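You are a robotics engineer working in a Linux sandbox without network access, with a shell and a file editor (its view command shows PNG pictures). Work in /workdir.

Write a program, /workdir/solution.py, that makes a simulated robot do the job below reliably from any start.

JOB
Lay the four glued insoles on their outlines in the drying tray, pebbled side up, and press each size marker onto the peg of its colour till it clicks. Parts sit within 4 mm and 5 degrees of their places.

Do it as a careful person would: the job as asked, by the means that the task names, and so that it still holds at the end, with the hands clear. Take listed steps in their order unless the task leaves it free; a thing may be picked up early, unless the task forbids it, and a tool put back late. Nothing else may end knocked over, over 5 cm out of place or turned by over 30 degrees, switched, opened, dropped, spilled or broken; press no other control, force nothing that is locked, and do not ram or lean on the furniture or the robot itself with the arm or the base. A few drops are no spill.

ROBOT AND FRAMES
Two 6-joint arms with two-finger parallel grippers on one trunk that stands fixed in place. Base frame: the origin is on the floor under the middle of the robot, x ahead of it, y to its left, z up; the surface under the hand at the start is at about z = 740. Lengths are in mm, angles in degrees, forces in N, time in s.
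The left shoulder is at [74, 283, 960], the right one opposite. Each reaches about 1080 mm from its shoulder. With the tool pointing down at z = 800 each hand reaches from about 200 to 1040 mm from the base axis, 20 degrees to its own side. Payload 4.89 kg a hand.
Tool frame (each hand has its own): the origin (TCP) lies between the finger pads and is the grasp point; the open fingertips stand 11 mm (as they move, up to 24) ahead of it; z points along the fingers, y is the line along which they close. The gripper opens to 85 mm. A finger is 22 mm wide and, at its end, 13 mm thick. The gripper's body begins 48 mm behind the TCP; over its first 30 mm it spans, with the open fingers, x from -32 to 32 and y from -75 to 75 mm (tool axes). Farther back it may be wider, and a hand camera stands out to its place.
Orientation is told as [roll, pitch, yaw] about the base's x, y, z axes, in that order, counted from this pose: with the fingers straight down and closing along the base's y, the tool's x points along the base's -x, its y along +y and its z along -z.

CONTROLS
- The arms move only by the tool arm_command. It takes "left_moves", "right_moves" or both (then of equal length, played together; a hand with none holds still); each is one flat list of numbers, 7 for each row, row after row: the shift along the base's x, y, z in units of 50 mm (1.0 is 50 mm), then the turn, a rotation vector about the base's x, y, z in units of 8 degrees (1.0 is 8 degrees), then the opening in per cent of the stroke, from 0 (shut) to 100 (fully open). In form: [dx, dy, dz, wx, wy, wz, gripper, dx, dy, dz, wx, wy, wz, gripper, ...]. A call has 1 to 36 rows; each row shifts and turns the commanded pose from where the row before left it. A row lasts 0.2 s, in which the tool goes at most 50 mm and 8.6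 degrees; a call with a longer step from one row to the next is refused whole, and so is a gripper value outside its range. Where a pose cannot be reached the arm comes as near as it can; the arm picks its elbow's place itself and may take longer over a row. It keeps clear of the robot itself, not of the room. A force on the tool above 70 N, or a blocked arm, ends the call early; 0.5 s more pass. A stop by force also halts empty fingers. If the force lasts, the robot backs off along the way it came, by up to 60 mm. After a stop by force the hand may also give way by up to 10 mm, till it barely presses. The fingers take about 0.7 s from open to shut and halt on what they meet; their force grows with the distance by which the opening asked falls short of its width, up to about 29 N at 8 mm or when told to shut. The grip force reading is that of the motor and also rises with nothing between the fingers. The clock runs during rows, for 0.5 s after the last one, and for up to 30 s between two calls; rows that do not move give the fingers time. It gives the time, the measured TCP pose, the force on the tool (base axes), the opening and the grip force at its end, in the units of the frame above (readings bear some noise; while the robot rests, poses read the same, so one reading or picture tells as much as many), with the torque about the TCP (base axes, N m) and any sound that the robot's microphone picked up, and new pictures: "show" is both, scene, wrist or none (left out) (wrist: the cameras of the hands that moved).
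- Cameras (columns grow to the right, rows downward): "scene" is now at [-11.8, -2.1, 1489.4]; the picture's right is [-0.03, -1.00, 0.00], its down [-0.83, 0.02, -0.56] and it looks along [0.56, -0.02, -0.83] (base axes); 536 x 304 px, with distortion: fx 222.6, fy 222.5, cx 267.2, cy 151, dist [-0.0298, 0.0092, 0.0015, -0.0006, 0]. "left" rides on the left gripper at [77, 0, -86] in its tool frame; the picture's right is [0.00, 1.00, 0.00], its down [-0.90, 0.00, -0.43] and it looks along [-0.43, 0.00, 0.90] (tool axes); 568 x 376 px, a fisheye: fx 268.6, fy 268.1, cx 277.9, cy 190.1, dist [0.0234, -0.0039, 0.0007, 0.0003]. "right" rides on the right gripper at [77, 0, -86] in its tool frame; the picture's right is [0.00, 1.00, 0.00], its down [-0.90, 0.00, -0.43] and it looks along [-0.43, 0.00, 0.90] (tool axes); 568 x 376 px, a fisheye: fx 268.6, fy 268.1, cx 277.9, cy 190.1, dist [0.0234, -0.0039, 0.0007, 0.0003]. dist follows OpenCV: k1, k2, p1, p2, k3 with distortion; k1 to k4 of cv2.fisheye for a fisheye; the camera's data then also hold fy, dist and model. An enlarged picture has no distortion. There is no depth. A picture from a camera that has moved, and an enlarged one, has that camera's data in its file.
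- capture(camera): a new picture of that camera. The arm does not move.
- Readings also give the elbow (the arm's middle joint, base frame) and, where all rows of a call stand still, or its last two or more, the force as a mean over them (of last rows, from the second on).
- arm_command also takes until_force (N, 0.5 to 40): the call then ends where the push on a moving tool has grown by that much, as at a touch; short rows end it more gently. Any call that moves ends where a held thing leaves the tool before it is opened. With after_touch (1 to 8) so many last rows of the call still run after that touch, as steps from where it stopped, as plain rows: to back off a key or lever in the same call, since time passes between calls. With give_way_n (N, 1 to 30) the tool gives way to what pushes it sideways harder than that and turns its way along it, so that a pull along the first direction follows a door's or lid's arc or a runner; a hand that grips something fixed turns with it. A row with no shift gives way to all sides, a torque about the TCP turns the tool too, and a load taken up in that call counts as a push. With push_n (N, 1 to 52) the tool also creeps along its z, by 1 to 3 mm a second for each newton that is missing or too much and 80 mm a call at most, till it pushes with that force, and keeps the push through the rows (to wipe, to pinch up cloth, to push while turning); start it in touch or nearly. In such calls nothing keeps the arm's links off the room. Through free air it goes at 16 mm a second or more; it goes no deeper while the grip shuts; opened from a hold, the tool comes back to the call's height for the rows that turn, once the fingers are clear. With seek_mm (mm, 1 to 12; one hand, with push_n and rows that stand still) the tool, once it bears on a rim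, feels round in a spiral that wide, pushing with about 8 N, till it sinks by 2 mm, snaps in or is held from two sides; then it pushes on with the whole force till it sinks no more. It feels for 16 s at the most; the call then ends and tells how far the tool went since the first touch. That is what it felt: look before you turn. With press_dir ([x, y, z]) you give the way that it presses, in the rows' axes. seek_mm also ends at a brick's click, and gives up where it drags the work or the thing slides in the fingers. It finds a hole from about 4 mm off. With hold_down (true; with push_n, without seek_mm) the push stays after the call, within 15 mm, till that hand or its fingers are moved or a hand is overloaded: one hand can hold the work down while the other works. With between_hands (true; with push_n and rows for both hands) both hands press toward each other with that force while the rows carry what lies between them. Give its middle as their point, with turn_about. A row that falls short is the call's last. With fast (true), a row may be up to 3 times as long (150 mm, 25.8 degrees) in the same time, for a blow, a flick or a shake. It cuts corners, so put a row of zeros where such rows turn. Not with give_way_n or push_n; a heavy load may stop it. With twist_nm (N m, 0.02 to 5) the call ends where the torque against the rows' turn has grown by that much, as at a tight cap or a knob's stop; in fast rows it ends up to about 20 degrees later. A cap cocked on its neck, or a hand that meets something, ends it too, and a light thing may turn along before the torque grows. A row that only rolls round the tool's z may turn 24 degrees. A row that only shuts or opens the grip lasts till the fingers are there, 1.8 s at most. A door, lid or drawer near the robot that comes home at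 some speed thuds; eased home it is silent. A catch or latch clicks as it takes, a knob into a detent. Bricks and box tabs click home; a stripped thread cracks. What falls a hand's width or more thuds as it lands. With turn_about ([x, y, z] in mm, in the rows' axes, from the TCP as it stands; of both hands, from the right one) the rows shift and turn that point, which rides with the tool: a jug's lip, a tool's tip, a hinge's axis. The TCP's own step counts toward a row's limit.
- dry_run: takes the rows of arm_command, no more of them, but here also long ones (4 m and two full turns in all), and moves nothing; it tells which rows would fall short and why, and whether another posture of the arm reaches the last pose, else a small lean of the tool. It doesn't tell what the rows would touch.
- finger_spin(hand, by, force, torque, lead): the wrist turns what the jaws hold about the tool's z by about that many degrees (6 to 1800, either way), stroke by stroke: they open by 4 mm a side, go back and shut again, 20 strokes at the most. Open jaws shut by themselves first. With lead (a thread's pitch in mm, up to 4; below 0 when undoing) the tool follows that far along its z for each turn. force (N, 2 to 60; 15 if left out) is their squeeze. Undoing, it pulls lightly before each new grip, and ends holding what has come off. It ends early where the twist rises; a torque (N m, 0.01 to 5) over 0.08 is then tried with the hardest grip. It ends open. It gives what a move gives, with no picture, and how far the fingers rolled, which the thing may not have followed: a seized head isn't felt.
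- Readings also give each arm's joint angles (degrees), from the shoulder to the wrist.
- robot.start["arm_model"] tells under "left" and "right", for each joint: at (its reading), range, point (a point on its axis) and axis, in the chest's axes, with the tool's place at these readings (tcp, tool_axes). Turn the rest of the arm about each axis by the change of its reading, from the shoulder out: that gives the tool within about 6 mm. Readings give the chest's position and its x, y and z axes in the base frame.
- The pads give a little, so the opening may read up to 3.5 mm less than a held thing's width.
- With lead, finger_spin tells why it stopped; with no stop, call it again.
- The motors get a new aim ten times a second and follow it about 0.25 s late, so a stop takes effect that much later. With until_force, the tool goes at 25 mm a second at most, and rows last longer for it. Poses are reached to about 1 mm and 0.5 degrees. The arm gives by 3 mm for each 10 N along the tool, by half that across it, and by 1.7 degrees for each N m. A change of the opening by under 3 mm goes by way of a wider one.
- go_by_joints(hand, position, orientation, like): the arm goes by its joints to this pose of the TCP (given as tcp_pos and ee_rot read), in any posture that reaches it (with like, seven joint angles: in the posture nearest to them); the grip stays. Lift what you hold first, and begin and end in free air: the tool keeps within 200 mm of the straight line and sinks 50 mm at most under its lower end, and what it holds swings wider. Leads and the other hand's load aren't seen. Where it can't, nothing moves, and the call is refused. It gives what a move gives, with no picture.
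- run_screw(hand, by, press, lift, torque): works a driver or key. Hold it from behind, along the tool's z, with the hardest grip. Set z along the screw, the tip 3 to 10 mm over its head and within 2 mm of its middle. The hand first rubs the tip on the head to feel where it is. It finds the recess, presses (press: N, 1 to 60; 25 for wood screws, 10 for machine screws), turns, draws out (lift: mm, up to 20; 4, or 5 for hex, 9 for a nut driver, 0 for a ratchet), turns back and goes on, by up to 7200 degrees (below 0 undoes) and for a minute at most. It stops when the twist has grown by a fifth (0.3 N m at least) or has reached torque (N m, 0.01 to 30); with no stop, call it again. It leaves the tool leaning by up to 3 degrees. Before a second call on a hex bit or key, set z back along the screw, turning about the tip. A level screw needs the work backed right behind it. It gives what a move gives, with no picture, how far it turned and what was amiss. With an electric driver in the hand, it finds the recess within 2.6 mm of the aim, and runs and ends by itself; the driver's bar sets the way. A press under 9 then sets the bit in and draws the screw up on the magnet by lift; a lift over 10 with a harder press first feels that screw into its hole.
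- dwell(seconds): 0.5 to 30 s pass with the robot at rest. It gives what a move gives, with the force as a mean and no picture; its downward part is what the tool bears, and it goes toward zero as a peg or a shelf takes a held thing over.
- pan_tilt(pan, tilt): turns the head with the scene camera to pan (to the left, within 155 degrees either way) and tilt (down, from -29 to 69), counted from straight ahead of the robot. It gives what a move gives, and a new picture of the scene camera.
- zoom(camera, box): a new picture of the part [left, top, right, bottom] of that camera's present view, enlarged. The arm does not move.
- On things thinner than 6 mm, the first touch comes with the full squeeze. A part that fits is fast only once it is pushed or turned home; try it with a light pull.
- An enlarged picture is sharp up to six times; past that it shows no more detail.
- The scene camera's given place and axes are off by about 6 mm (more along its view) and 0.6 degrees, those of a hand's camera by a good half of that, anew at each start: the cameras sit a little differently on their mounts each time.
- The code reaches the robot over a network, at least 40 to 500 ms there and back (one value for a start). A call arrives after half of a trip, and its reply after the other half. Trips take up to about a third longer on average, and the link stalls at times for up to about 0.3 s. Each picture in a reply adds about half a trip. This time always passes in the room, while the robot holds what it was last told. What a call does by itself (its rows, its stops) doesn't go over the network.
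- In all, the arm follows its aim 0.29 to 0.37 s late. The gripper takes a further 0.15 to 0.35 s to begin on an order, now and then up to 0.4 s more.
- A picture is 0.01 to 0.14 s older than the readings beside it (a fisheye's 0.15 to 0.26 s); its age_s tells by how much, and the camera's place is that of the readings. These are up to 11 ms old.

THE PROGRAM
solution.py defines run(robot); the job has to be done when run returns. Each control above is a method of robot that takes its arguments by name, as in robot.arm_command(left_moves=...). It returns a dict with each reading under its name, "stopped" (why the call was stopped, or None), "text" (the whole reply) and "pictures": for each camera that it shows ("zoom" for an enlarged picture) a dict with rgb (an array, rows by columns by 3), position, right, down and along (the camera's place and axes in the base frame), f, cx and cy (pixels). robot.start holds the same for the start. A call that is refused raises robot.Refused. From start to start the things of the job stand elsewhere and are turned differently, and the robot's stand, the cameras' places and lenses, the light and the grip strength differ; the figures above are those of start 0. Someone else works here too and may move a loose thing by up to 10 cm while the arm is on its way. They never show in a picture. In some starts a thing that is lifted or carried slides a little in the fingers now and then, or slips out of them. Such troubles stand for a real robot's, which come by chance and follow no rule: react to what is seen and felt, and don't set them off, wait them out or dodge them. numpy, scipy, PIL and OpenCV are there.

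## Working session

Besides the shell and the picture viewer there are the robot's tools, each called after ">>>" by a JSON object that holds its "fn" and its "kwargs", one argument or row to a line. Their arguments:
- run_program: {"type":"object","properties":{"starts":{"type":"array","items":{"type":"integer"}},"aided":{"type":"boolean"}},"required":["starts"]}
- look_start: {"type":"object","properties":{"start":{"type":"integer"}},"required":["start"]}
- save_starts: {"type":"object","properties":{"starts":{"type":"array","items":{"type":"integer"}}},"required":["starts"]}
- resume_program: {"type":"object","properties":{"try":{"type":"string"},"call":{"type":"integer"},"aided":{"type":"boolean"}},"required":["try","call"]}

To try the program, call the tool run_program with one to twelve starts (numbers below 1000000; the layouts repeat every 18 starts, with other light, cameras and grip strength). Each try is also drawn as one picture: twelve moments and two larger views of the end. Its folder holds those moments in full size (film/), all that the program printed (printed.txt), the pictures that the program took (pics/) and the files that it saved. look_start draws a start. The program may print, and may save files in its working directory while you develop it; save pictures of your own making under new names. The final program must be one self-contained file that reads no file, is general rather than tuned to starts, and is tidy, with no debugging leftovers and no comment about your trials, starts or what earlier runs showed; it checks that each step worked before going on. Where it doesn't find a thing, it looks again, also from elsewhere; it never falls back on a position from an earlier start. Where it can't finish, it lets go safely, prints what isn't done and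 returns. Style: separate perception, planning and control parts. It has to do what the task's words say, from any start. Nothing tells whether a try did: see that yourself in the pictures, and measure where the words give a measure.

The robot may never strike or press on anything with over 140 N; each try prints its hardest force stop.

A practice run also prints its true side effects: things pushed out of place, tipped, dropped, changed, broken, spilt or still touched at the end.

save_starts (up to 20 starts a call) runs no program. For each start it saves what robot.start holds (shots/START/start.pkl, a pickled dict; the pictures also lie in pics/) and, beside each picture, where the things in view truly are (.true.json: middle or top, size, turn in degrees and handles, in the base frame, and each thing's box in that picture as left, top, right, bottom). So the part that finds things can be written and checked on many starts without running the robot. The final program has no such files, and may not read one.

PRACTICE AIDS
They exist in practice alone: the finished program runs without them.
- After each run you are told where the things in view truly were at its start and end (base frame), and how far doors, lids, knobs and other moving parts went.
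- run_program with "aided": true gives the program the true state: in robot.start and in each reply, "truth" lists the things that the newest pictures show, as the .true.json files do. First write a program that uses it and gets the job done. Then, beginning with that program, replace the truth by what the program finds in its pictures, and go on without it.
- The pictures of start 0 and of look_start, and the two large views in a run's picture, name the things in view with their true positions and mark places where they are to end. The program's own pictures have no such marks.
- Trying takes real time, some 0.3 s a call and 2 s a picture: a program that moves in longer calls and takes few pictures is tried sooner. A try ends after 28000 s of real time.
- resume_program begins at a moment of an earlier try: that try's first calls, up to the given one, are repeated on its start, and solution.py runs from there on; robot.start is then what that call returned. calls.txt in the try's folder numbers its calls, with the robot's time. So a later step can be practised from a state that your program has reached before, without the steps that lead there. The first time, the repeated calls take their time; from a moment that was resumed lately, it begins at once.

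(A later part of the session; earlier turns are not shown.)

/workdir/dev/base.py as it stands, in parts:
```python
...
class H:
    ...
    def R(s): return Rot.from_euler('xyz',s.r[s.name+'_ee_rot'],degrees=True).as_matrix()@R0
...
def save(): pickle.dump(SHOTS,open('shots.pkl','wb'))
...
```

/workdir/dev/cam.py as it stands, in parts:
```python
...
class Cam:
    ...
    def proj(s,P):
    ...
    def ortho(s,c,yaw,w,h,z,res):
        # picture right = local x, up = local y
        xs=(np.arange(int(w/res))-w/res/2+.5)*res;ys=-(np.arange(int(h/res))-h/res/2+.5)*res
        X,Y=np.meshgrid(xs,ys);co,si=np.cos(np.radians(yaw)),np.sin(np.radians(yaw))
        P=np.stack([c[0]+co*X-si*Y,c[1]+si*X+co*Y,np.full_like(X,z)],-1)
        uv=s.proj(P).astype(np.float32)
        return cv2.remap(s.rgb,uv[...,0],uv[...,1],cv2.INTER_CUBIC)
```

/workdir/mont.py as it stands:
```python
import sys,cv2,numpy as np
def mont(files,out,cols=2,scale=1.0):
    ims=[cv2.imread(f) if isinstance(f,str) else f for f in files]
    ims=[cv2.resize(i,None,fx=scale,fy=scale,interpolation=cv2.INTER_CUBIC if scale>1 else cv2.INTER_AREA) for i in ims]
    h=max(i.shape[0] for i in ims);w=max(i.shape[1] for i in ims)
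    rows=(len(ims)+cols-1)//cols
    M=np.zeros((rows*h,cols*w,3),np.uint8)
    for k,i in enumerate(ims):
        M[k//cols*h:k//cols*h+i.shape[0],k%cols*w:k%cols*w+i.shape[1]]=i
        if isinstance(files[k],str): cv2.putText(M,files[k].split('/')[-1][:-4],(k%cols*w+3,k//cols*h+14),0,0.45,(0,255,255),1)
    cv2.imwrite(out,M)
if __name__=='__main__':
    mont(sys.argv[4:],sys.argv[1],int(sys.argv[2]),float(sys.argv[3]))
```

View /workdir/pics/a.png

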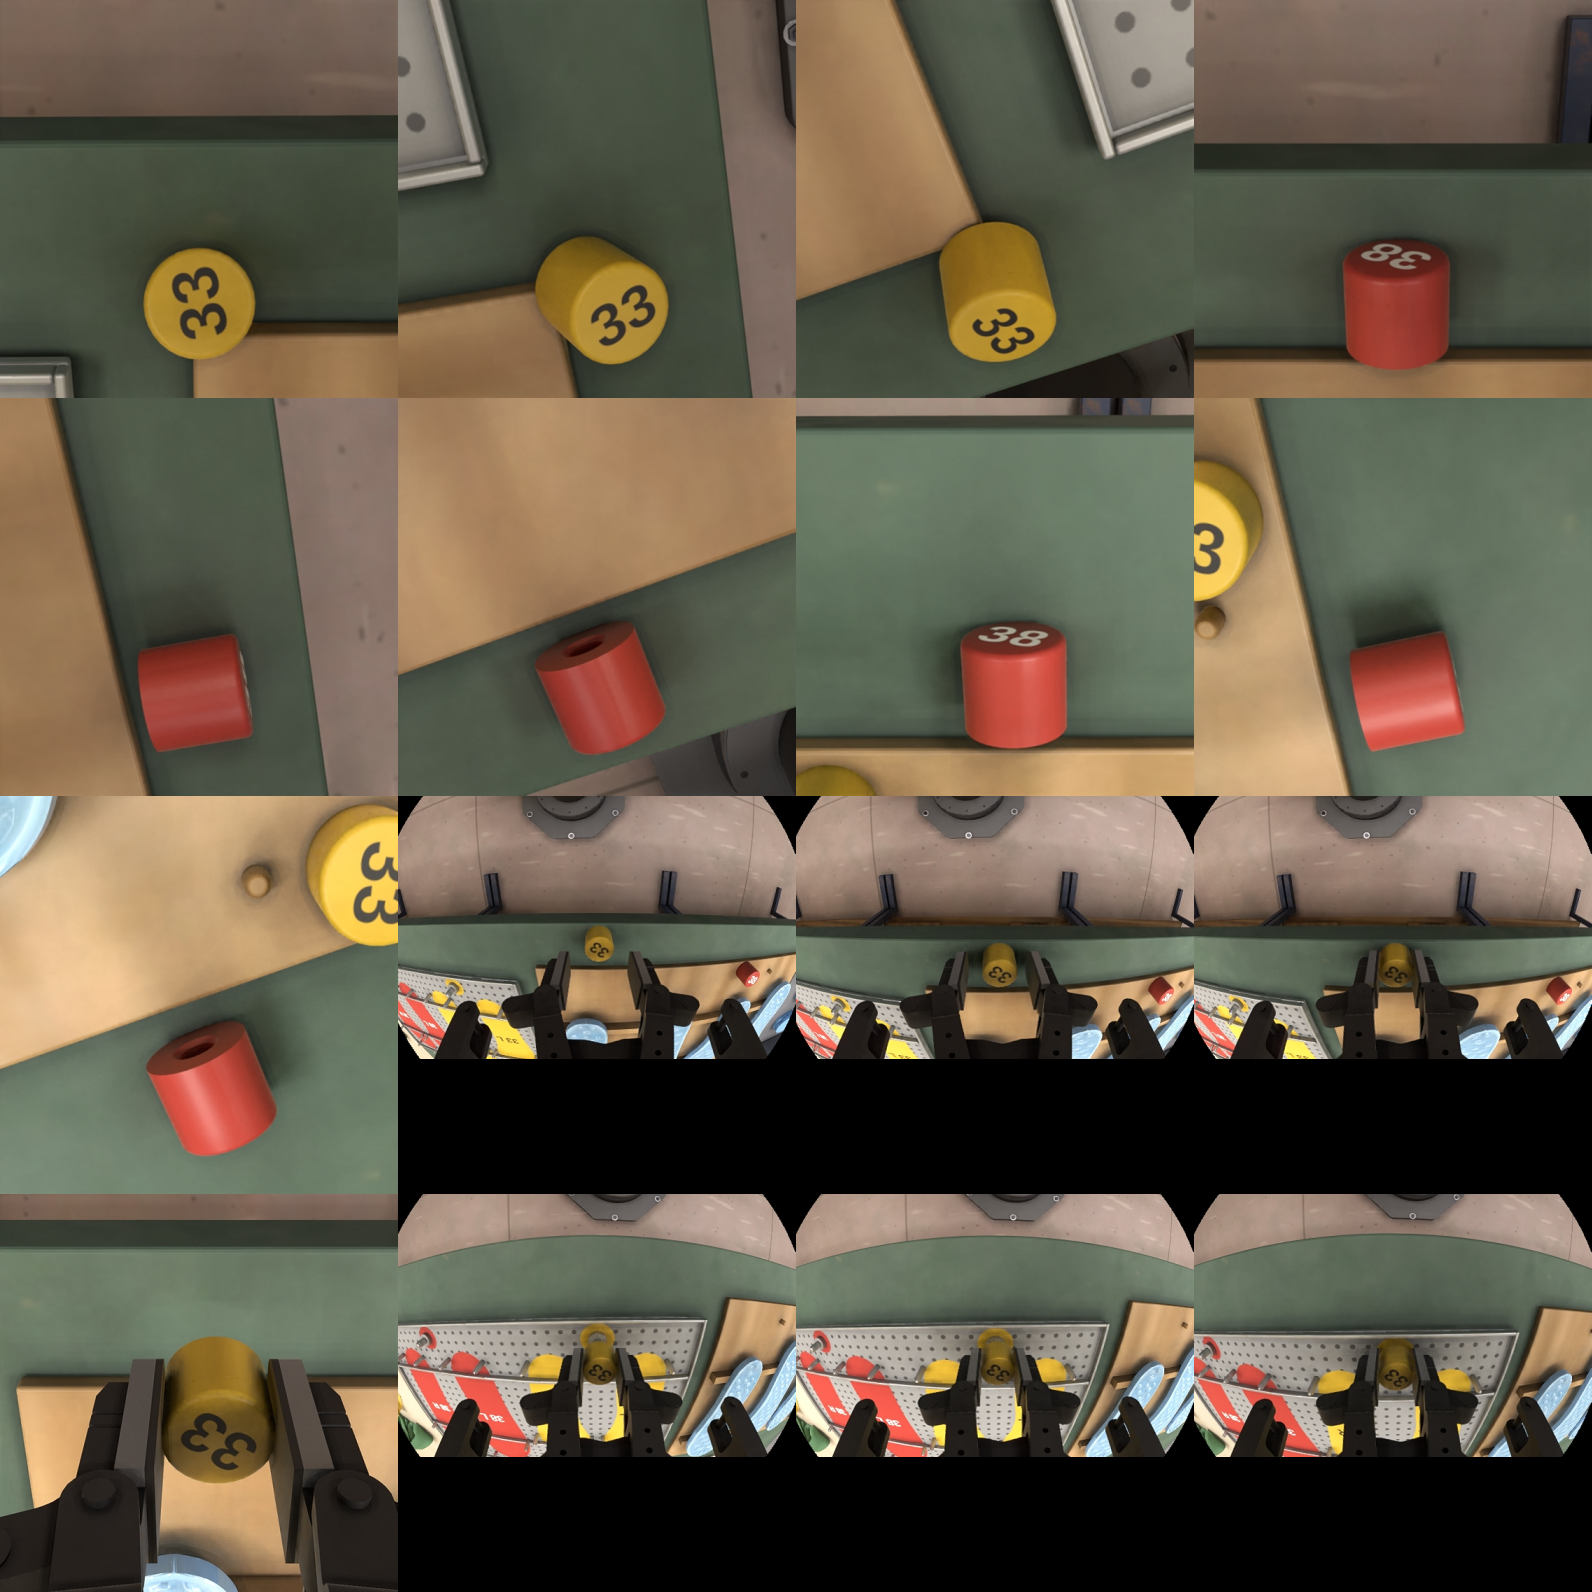

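```bash
cd /workdir/dev; cat > a6.py <<'E'
import pickle,sys;sys.path.append('..')
from cam import *;from mont import mont
from scipy import ndimage as ni
from scipy.interpolate import CubicSpline
from scipy.optimize import least_squares
np.set_printoptions(precision=2,suppress=True,linewidth=200)
m=cv2.imread('mosaic.png')[...,::-1].astype(np.float32)
ch=m[...,0]-m[...,2]
def samp(P): return ni.map_coordinates(ch,[ -P[...,1]/.25+619.5, P[...,0]/.25+859.5],order=1)
out=pickle.load(open('outl.pkl','rb'));r=out['38L'];r=r[(abs(r[:,0]-52)>5)&(abs(r[:,0]+78)>5)]
poly=np.vstack([r[:,[2,0]],r[::-1][:,[1,0]]])-(45,13)
def resample(poly,n,w=None):
    p=np.vstack([poly,poly[:1]]);s=np.r_[0,np.cumsum(np.linalg.norm(np.diff(p,axis=0),axis=1))]
    d=np.linspace(0,s[-1],2000,endpoint=False);q=np.c_[np.interp(d,s,p[:,0]),np.interp(d,s,p[:,1])]
    q=ni.gaussian_filter1d(q,6,axis=0,mode='wrap');w=1+.9*(abs(q[:,1])>88);c=np.cumsum(w)/w.sum()
    return q[np.searchsorted(c,np.arange(n)/n)]
K=resample(poly,36)
def curve(K,n=360):
    t=np.linspace(0,len(K),n,endpoint=False);cs=CubicSpline(np.arange(len(K)+1),np.vstack([K,K[:1]]),bc_type='periodic')
    d=cs(t,1);return cs(t),np.c_[d[:,1],-d[:,0]]/np.linalg.norm(d,axis=1)[:,None]
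N0=curve(K,36)[1]
def outl(x,j):
    P,N=curve(K+N0*x[:36,None]);mir=np.array([1 if j%2==0 else -1,1]);s=1 if j>1 else x[44]
    return (P*s+N*(1+ (x[45] if j<2 else 0)))*mir+x[36+2*j:38+2*j],N*mir
x=np.r_[np.full(36,-1.),-149.2,-2.8,-58.7,-2.8,45,13,146,13,210/242,0]
for it in range(4):
    E=[]
    for j in range(4):
        P,N=outl(x,j);s=np.arange(-3,3.01,.1);v=samp(P[:,None]+N[:,None]*s[None,:,None]);hi=v[:,:5].mean(1);lo=v[:,-5:].mean(1)
        ok=(hi>110)&(lo<22);o=((v-lo[:,None])/(hi-lo+1e-3)[:,None]).sum(1)*.1-3.05
        E.append((ok,P+N*o[:,None]))
    def f(x):
        r=[]
        for j in range(4):
            P,N=outl(x,j);r.append(((P-E[j][1])*N).sum(1)[E[j][0]])
        P=curve(K+N0*x[:36,None])[0]
        return np.concatenate(r+[10*(P.max(0)+P.min(0))])
    rr=least_squares(f,x,loss='soft_l1',f_scale=.15);x=rr.x
K2=K+N0*x[:36,None];P=curve(K2)[0];print(x[36:],np.median(abs(rr.fun)),P.max(0),P.min(0))
print([tuple(map(float,np.round(k,1))) for k in K2]);np.save('K.npy',K2)
S=pickle.load(open('../runs/004_start0/shots.pkl','rb'));xc,C=pickle.load(open('cal0.pkl','rb'))
def l2w(xy,z):
    xy=np.array(xy,float);c=xc[6:8];co,si=np.cos(np.radians(xc[8])),np.sin(np.radians(xc[8]))
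    return np.stack([c[0]+co*xy[...,0]-si*xy[...,1],c[1]+si*xy[...,0]+co*xy[...,1],np.zeros(xy.shape[:-1])+z],-1)
cams=[Cam(s['pic'],C.get(i,xc[:6])) for i,s in enumerate(S)]
A=np.array([cams[i].ortho(xc[6:8],xc[8],430,310,765,.25) for i in range(14)],np.float32);A[A.max(-1)<45]=np.nan
g=np.nan_to_num(np.nanmedian(A,0)).min(-1);d=ni.gaussian_filter(g,3)-ni.gaussian_filter(g,8)
for j in range(4):
    P,N=outl(x,j);P0=P-N
    pk=np.argwhere((d==ni.maximum_filter(d,25))&(d>14));Q=np.c_[(pk[:,1]-859.5)*.25,-(pk[:,0]-619.5)*.25]
    D=np.linalg.norm(Q[:,None]-P0[None],axis=2).min(1)
    print(j,[(np.round(q-x[36+2*j:38+2*j],1).tolist(),round(float(e),1)) for q,e in zip(Q,D) if e<7])
ims=[cams[i].ortho((515,235),-90,450,330,z,.55)[...,::-1] for i,z in((20,747.2),(21,759.2))]
for im in ims:
    for k in range(-200,201,50):
        cv2.line(im,(int(409+k/.55),0),(int(409+k/.55),600),(0,0,0),1);cv2.line(im,(0,int(300+k/.55)),(820,int(300+k/.55)),(0,0,0),1)
cv2.imwrite('../pics/a.png',np.hstack(ims))
E
python3 a6.py 2>/dev/null
```

```text
[-149.07   -3.01  -58.87   -2.95   44.99   13.06  146.01   13.06    0.87   -0.04] 0.0753853498208038 [ 41.4 120.4] [ -41.4 -120.4]
[(2.7, -120.2), (12.9, -116.2), (20.9, -108.2), (25.7, -98.0), (28.0, -85.3), (27.3, -62.9), (24.9, -40.5), (23.9, -18.0), (26.9, 4.3), (34.0, 25.7), (40.3, 47.1), (41.1, 69.3), (38.3, 89.9), (34.0, 100.4), (28.6, 110.0), (19.6, 116.9), (9.2, 120.4), (-1.3, 118.3), (-11.5, 113.1), (-20.3, 105.5), (-27.2, 96.1), (-33.4, 84.5), (-40.0, 63.2), (-41.4, 41.0), (-40.2, 18.5), (-36.9, -3.5), (-27.9, -34.2), (-9.0, -17.8), (-30.1, -14.5), (-33.8, -31.0), (-32.1, -53.6), (-30.9, -76.0), (-29.0, -93.4), (-25.1, -104.2), (-18.3, -113.5), (-8.5, -119.2)]
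0 [([10.2, 98.4], 5.7), ([-24.6, 90.1], 4.6), ([32.9, 90.1], 4.4), ([-34.6, 54.1], 0.8), ([40.7, 53.9], 4.8), ([-40.6, 33.6], 4.7), ([37.4, 33.4], 4.2), ([-22.8, -68.9], 3.8), ([-29.1, -69.9], 2.5), ([-24.3, -95.6], 4.7), ([21.9, -95.6], 4.1)]
1 [([-4.0, 98.1], 6.1), ([-33.3, 90.1], 4.6), ([24.2, 90.1], 4.3), ([-31.5, 54.1], 4.4), ([30.5, 54.1], 4.3), ([-37.8, 33.6], 4.4), ([40.0, 33.3], 4.1), ([32.7, -69.7], 6.2), ([26.0, -69.9], 0.7), ([26.2, -75.7], 0.3), ([-14.0, -94.7], 2.9), ([-22.3, -95.7], 4.4), ([23.7, -95.7], 4.3)]
2 [([-1.4, 125.1], 6.4), ([30.1, 105.1], 1.5), ([-27.4, 103.8], 4.5), ([37.4, 103.8], 4.6), ([-41.1, 59.6], 0.9), ([-41.6, 54.1], 0.5), ([-45.6, 38.6], 4.3), ([42.9, 38.6], 4.5), ([-35.6, 37.8], 5.8), ([25.9, 4.1], 1.0), ([-7.9, -8.4], 7.0), ([-13.9, -12.4], 1.3), ([-9.4, -13.2], 2.2), ([-3.6, -13.2], 6.7), ([22.4, -13.9], 1.8), ([21.9, -35.7], 2.6), ([-35.4, -48.4], 3.1), ([-34.9, -59.7], 3.2), ([-34.4, -71.2], 3.2), ([-29.6, -85.9], 0.6), ([25.6, -86.2], 2.4), ([24.1, -91.2], 3.3), ([-29.4, -91.4], 0.5), ([15.4, -109.2], 3.7), ([-26.9, -110.2], 4.6), ([24.6, -110.2], 4.2)]
3 [([-17.6, 125.3], 6.8), ([5.6, 121.3], 4.4), ([-11.9, 115.6], 4.3), ([-23.4, 115.3], 0.8), ([-29.9, 114.6], 4.1), ([-2.6, 114.3], 5.1), ([-37.6, 103.8], 4.8), ([27.4, 103.8], 4.5), ([-42.6, 38.6], 4.3), ([45.9, 38.6], 4.5), ([26.9, -7.2], 6.0), ([-20.9, -12.4], 3.4), ([-25.4, -12.7], 1.5), ([24.6, -28.4], 5.8), ([23.6, -37.4], 3.4), ([-33.9, -85.7], 5.9), ([30.4, -85.9], 0.4), ([-24.4, -86.4], 3.6), ([21.4, -104.9], 2.9), ([-24.6, -110.2], 4.2), ([26.9, -110.4], 4.7), ([6.9, -112.9], 6.5), ([-3.6, -114.4], 5.4)]
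```

View /workdir/pics/a.png

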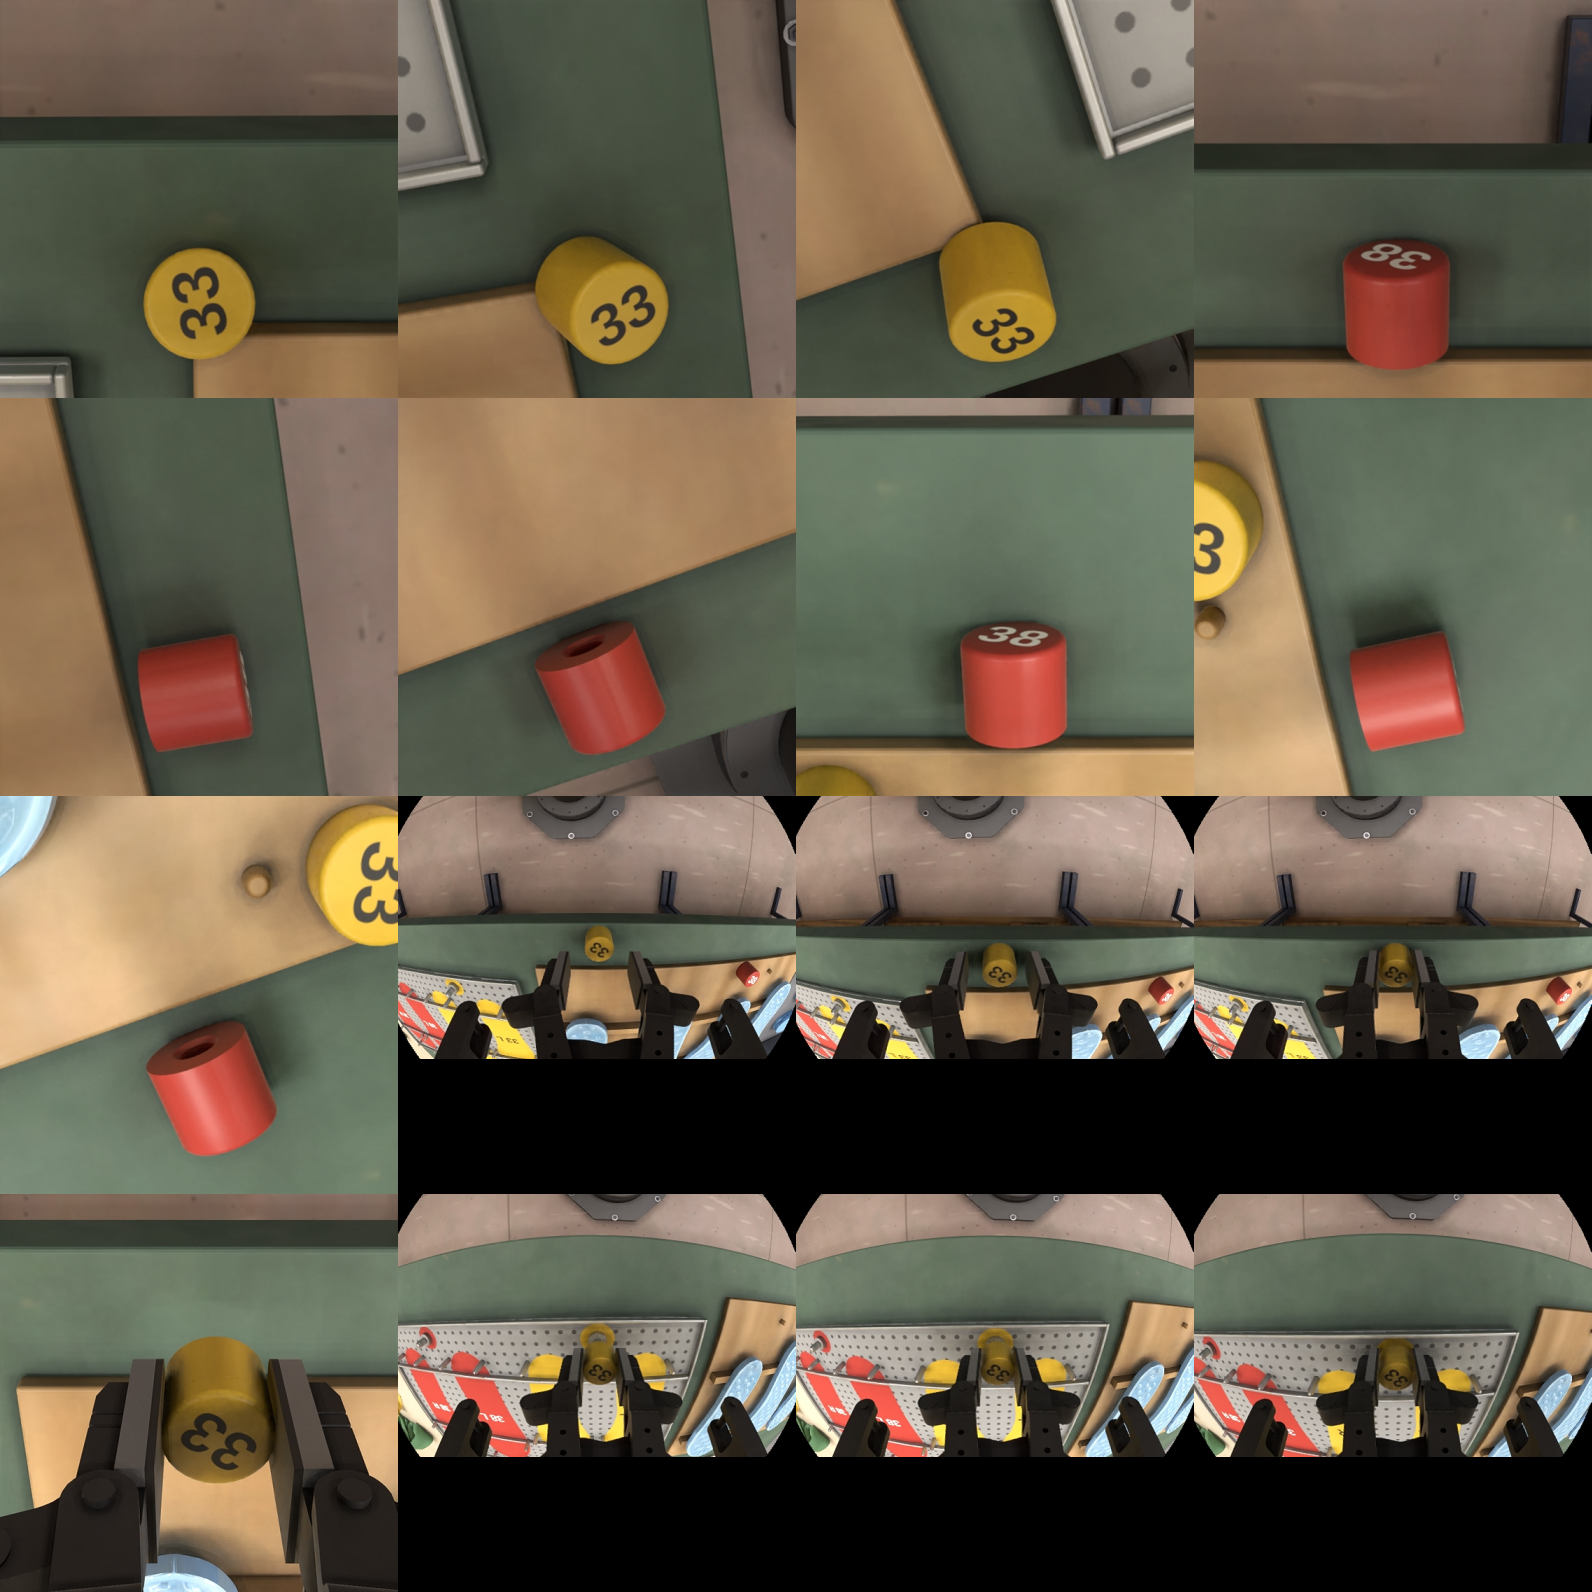

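```bash
cd /workdir/dev; python3 - <<'E'
s=open('a6.py').read()
s=s.replace("r=r[(abs(r[:,0]-52)>5)&(abs(r[:,0]+78)>5)]","r=r[(abs(r[:,0]-52)>5)&(abs(r[:,0]+78)>5)&(abs(r[:,0]-3)>2)];r=r[(r[:,1]<12)|(abs(r[:,0])>40)];r=r[(r[:,2]>69)|(abs(r[:,0])>40)]")
s=s.replace("[...,::-1] for i,z in","[...,::-1].copy() for i,z in")
s=s.replace("    print(j,[(np.round","    0 and print(j,[(np.round")
s+='''
# insole silhouettes
ins={'sl':((527,284),-92,210/242,1),'sr':((535,80),-91,210/242,-1),'ll':((531,182),-88,1,1),'lr':((531,390),-89,1,-1)}
S5=pickle.load(open('../runs/005_start0/shots.pkl','rb'))
V=[cams[i] for i in (18,19,20,21,22,23,26,27)]+[Cam(S5[i]['pic'],xc[:6]) for i in (0,1)]
P,N=curve(K2,120)
def place(n,x,c,top,bot):
    _,_,s,mir=ins[n];R=Rot.from_euler('z',x[2],degrees=True).as_matrix()[:2,:2]
    Q=(P*s*(mir,1))@R.T+x[:2];M=(N*(mir,1))@R.T;fac=((c.pos[:2]-Q)*M).sum(1)>0
    return np.c_[Q,np.where(fac,bot,top)],np.c_[M,0*fac],fac
for n in ins:
    x0=np.array([*ins[n][0],ins[n][1]],float);E=[]
    for c in V:
        Q,M,fac=place(n,x0,c,767.2,759.2);s=np.arange(-5,5.01,.1);uv=c.proj(Q[:,None]+M[:,None]*s[None,:,None]).astype(np.float32)
        o=cv2.remap(c.rgb.astype(np.float32),uv[...,0],uv[...,1],1);v=np.log((o[...,2]+8)/(o[...,0]+8));hi=v[:,:15].mean(1);lo=v[:,-15:].mean(1)
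        ok=(hi>.2)&(lo<-.3)&(o.max(-1).min(1)>40);k=np.argmax(v<((hi+lo)/2)[:,None],1);sl=np.abs(((c.pos-Q)*M).sum(1))/(c.pos[2]-765)
        E.append((ok&(sl<.8),Q+M*s[k][:,None],M,fac,sl))
    def f(y):
        return np.concatenate([(((E[i][1]-place(n,y,c,767.2,759.2)[0])*E[i][2]).sum(1)-np.where(E[i][3],y[3]+y[5]*E[i][4],y[4]+y[6]*E[i][4]))[E[i][0]] for i,c in enumerate(V)])
    rr=least_squares(f,np.r_[x0,0,0,0,0],loss='soft_l1',f_scale=.3);print(n,rr.x,np.median(abs(rr.fun)))
    idx=np.concatenate([np.nonzero(e[0])[0] for e in E]);print(np.array([np.median(rr.fun[idx//3==k]) if (idx//3==k).any() else 9 for k in range(40)]).round(1))
'''
open('a6.py','w').write(s)
E
python3 a6.py 2>&1 | grep -v -i warn
```

```text
[-149.18   -3.07  -58.77   -3.01   44.89   12.98  146.11   12.97    0.87   -0.04] 0.06722866823294853 [ 41.47 120.34] [ -41.47 -120.34]
[(2.6, -120.1), (12.2, -116.7), (20.1, -109.6), (24.9, -100.4), (27.7, -90.1), (27.9, -71.4), (26.2, -50.7), (24.0, -30.0), (24.7, -9.4), (28.7, 11.1), (36.0, 30.6), (40.8, 50.6), (41.1, 71.2), (38.5, 89.7), (34.6, 99.6), (29.7, 108.8), (21.8, 115.8), (12.5, 119.9), (2.4, 119.6), (-7.0, 115.8), (-15.7, 110.0), (-22.9, 102.1), (-28.9, 93.2), (-35.2, 79.9), (-40.4, 60.0), (-41.4, 39.4), (-40.0, 18.9), (-37.0, -1.6), (-34.5, -22.4), (-32.6, -43.2), (-31.5, -64.0), (-30.2, -84.8), (-28.0, -96.8), (-23.7, -106.5), (-16.9, -114.6), (-7.7, -119.4)]
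sl [527.26 284.01 -92.11   0.09   0.35   1.15  -0.9 ] 0.239275130506288
[-0.2 -0.4 -0.4  0.3  0.1  0.1  0.2  0.5  0.2  0.3  0.   0.1  0.  -0.2 -0.   0.2 -0.  -0.1 -0.3  0.  -0.2  0.  -0.1 -0.1 -0.1  0.2  0.2 -0.  -0.  -0.   0.1  0.1 -0.   0.2 -0.  -0.2  0.1 -0.  -0.
  0.1]
sr [535.16  79.86 -91.04   0.19   0.28   0.4   -0.85] 0.2267804889969003
[-0.1 -0.   0.1  0.1 -0.2  0.2  0.   0.1 -0.   0.1 -0.1  0.   0.  -0.1 -0.   0.2  0.  -0.  -0.2 -0.  -0.1  0.2  0.1  0.1  0.  -0.1 -0.  -0.1 -0.  -0.4 -0.  -0.   0.2  0.1  0.  -0.1  0.2  0.2  0.1
  0.1]
ll [531.33 182.03 -88.53   0.29   0.49  -0.11  -1.35] 0.23994819333940168
[-0.1  0.  -0.3  0.  -0.5 -0.2  0.2  0.1  0.   0.3 -0.  -0.1  0.1 -0.   0.   0.2  0.   0.  -0.3  9.  -0.3  0.1  0.   0.   0.   0.1  0.1 -0.   0.1 -0.   0.1 -0.  -0.1 -0.1 -0.  -0.2  0.2  0.1 -0.
  0. ]
lr [531.23 389.42 -89.16  -0.13   0.12   0.85  -0.51] 0.2884033125588869
[-0.   9.   9.  -0.3 -0.6 -0.  -0.2  0.1 -0.   0.1 -0.1  9.   9.   9.   9.   9.   0.2  0.1  9.   9.   0.1  0.1 -0.1  0.2  0.1  0.2  0.  -0.4 -0.2 -0.4  0.1  0.4 -0.4 -0.3 -0.3 -0.1  0.2 -0.2  0.2
  0.2]
```

View /workdir/pics/a.png

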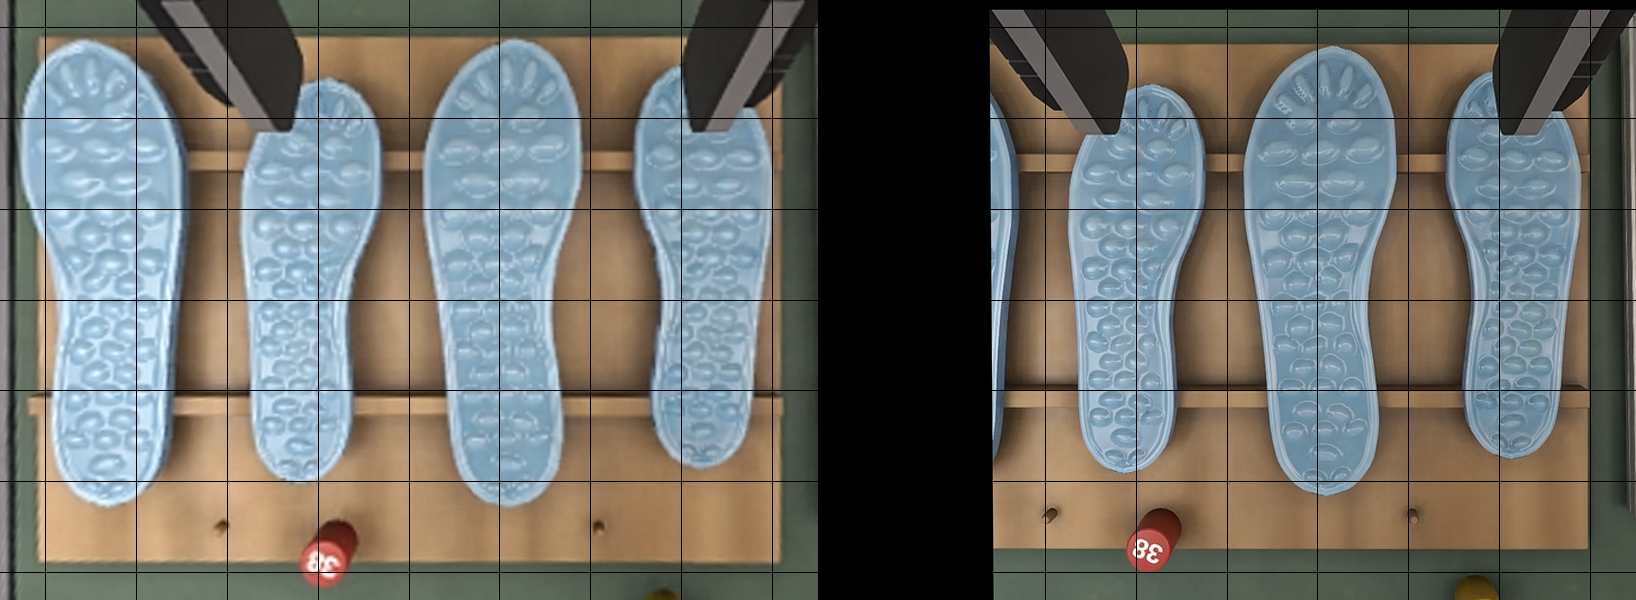

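>>> {"fn": "save_starts", "kwargs": {
  "starts": [18,19,20,21,22,23,24,25,26,27,28,29,30,31,32,33,34,35,36,37]
}}

```text
shots/18: start.pkl, pics/000_scene.true.json, pics/000_right.true.json, pics/000_left.true.json
shots/19: start.pkl, pics/000_scene.true.json, pics/000_right.true.json, pics/000_left.true.json
shots/20: start.pkl, pics/000_scene.true.json, pics/000_right.true.json, pics/000_left.true.json
shots/21: start.pkl, pics/000_scene.true.json, pics/000_right.true.json, pics/000_left.true.json
shots/22: start.pkl, pics/000_scene.true.json, pics/000_right.true.json, pics/000_left.true.json
shots/23: start.pkl, pics/000_scene.true.json, pics/000_right.true.json, pics/000_left.true.json
shots/24: start.pkl, pics/000_scene.true.json, pics/000_right.true.json, pics/000_left.true.json
shots/25: start.pkl, pics/000_scene.true.json, pics/000_right.true.json, pics/000_left.true.json
shots/26: start.pkl, pics/000_scene.true.json, pics/000_right.true.json, pics/000_left.true.json
shots/27: start.pkl, pics/000_scene.true.json, pics/000_right.true.json, pics/000_left.true.json
shots/28: start.pkl, pics/000_scene.true.json, pics/000_right.true.json, pics/000_left.true.json
shots/29: start.pkl, pics/000_scene.true.json, pics/000_right.true.json, pics/000_left.true.json
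shots/30: start.pkl, pics/000_scene.true.json, pics/000_right.true.json, pics/000_left.true.json
shots/31: start.pkl, pics/000_scene.true.json, pics/000_right.true.json, pics/000_left.true.json
shots/32: start.pkl, pics/000_scene.true.json, pics/000_right.true.json, pics/000_left.true.json
shots/33: start.pkl, pics/000_scene.true.json, pics/000_right.true.json, pics/000_left.true.json
shots/34: start.pkl, pics/000_scene.true.json, pics/000_right.true.json, pics/000_left.true.json
shots/35: start.pkl, pics/000_scene.true.json, pics/000_right.true.json, pics/000_left.true.json
shots/36: start.pkl, pics/000_scene.true.json, pics/000_right.true.json, pics/000_left.true.json
shots/37: start.pkl, pics/000_scene.true.json, pics/000_right.true.json, pics/000_left.true.json
```

```bash
cd /workdir/dev; cat > a7.py <<'E'
import pickle,sys,json;sys.path.append('..')
from cam import *
import matplotlib
E
cat > a7.py <<'E'
import pickle,sys,json;sys.path.append('..')
from cam import *
np.set_printoptions(precision=2,suppress=True,linewidth=200)
def l2w(t,xy,z):
    xy=np.array(xy,float);c=t['centre'];a=np.radians(t['yaw']);co,si=np.cos(a),np.sin(a)
    return np.stack([c[0]+co*xy[...,0]-si*xy[...,1],c[1]+si*xy[...,0]+co*xy[...,1],np.zeros(xy.shape[:-1])+z],-1)
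def box(x,y,w,h): return np.stack(np.meshgrid(np.linspace(x-w,x+w,9),np.linspace(y-h,y+h,9)),-1).reshape(-1,2)
D={}
for s in range(38):
    st=pickle.load(open(f'../shots/{s}/start.pkl','rb'));T={}
    for c in ['scene','left','right']:
        for t in json.load(open(f'../shots/{s}/pics/000_{c}.true.json'))['things']: T[t['name']]=t
    tr,bd=T['drying tray'],T['insole board']
    reg={'grey':l2w(tr,np.vstack([box(-100,125,60,5),box(-8,-40,6,30)]),746),'yel':l2w(tr,box(-58,72,12,10),746),'red':l2w(tr,box(48,90,14,14),746),'blue':l2w(T['large left insole'],box(0,50,15,25),767),'wood':l2w(bd,np.vstack([box(0,-125,150,5)]),748),'green':l2w(bd,box(120,175,60,10),740)}
    for c,p in st['pictures'].items():
        cam=Cam(p);h,w=cam.rgb.shape[:2]
        for k,P in reg.items():
            uv=cam.proj(P).round().astype(int)
            if (uv<0).any() or (uv[:,0]>=w).any() or (uv[:,1]>=(h if c=='scene' else 230)).any(): continue
            v=np.median(cam.rgb[uv[:,1],uv[:,0]],0)
            if v.max()>55: D.setdefault(k,{})[s,c]=np.r_[np.log((v[0]+8)/(v[1]+8)),np.log((v[2]+8)/(v[1]+8)),v.max()]
for k,d in D.items():
    for nm,cs in (('scene',['scene']),('hand',['left','right'])):
        A=np.array([v for q,v in d.items() if q[1] in cs]);B=np.array([(v-D['grey'][q])[:2] for q,v in d.items() if q in D['grey'] and q[1] in cs])
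        print(k,nm,len(A),'raw',*np.percentile(A,[0,10,50,90,100],axis=0).T,'| rel',*(np.percentile(B,[0,50,100],axis=0).T if len(B) else []))
print([(pickle.load(open(f'../shots/{s}/start.pkl','rb'))['pictures']['left']['f'],pickle.load(open(f'../shots/{s}/start.pkl','rb'))['pictures']['scene']['f']) for s in range(20)])
from mont import mont
mont([pickle.load(open(f'../shots/{s}/start.pkl','rb'))['pictures'][c]['rgb'][:240,:,::-1] for s in range(18,30) for c in('left','right')],'../pics/a.png',4,.75)
E
python3 a7.py
```

```text
grey scene 38 raw [-0.05 -0.02  0.03  0.06  0.09] [-0.22 -0.13 -0.09 -0.04 -0.  ] [117.   127.65 138.5  161.45 195.  ] | rel [0. 0. 0.] [0. 0. 0.]
grey hand 41 raw [-0.05 -0.    0.04  0.06  0.14] [-0.17 -0.11 -0.08 -0.03 -0.01] [123.  129.5 154.  170.  191. ] | rel [0. 0. 0.] [0. 0. 0.]
yel scene 38 raw [0.09 0.13 0.2  0.23 0.27] [-1.22 -1.15 -1.03 -0.85 -0.74] [150.  185.2 200.  227.5 253. ] | rel [0.1  0.17 0.19] [-1.09 -0.94 -0.69]
yel hand 69 raw [0.09 0.16 0.21 0.24 0.29] [-1.2  -1.14 -1.03 -0.88 -0.68] [175.  186.2 215.  242.4 255. ] | rel [0.09 0.18 0.19] [-1.07 -0.95 -0.59]
red scene 38 raw [0.84 0.89 0.95 0.99 1.01] [-0.28 -0.25 -0.18 -0.13 -0.08] [148.  164.  176.5 204.8 237. ] | rel [0.86 0.92 0.96] [-0.13 -0.11  0.03]
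red hand 57 raw [0.69 0.76 0.86 0.95 1.01] [-0.28 -0.22 -0.15 -0.1  -0.06] [151.  167.2 191.  217.4 229. ] | rel [0.72 0.86 0.91] [-0.12 -0.09 -0.05]
blue scene 38 raw [-0.31 -0.25 -0.2  -0.17 -0.14] [0.   0.03 0.07 0.13 0.16] [145.  149.7 174.  209.9 246. ] | rel [-0.27 -0.23 -0.21] [0.14 0.16 0.27]
blue hand 74 raw [-0.32 -0.24 -0.19 -0.16 -0.1 ] [-0.02  0.03  0.07  0.12  0.14] [135. 158. 176. 211. 229.] | rel [-0.26 -0.23 -0.19] [0.13 0.15 0.17]
wood scene 38 raw [0.11 0.15 0.22 0.26 0.28] [-0.44 -0.4  -0.36 -0.29 -0.23] [132.  143.1 157.  181.5 234. ] | rel [0.13 0.19 0.23] [-0.34 -0.27 -0.14]
wood hand 27 raw [0.13 0.18 0.22 0.26 0.29] [-0.43 -0.38 -0.33 -0.27 -0.24] [129.  143.8 168.  192.8 206. ] | rel [0.11 0.18 0.21] [-0.28 -0.24 -0.21]
green scene 38 raw [-0.24 -0.19 -0.13 -0.08  0.18] [-0.34 -0.23 -0.19 -0.14 -0.09] [ 69.   77.4  94.  115.9 138. ] | rel [-0.23 -0.16  0.09] [-0.12 -0.11  0.02]
green hand 59 raw [-0.26 -0.17 -0.13 -0.09  0.05] [-0.29 -0.22 -0.18 -0.14 -0.11] [ 73.   81.8  99.  117.2 125. ] | rel [-0.21 -0.16 -0.01] [-0.13 -0.11 -0.03]
[(268.6, 222.6), (268.6, 244.1), (268.6, 264.9), (268.6, 238.8), (268.6, 245.6), (268.6, 194.7), (268.6, 236.9), (268.6, 224.9), (268.6, 264.4), (268.6, 263.8), (268.6, 261.6), (268.6, 224.6), (268.6, 251.8), (268.6, 200.4), (268.6, 190.1), (268.6, 246.4), (268.6, 247.8), (268.6, 232.4), (268.6, 201.6), (268.6, 192.9)]
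```

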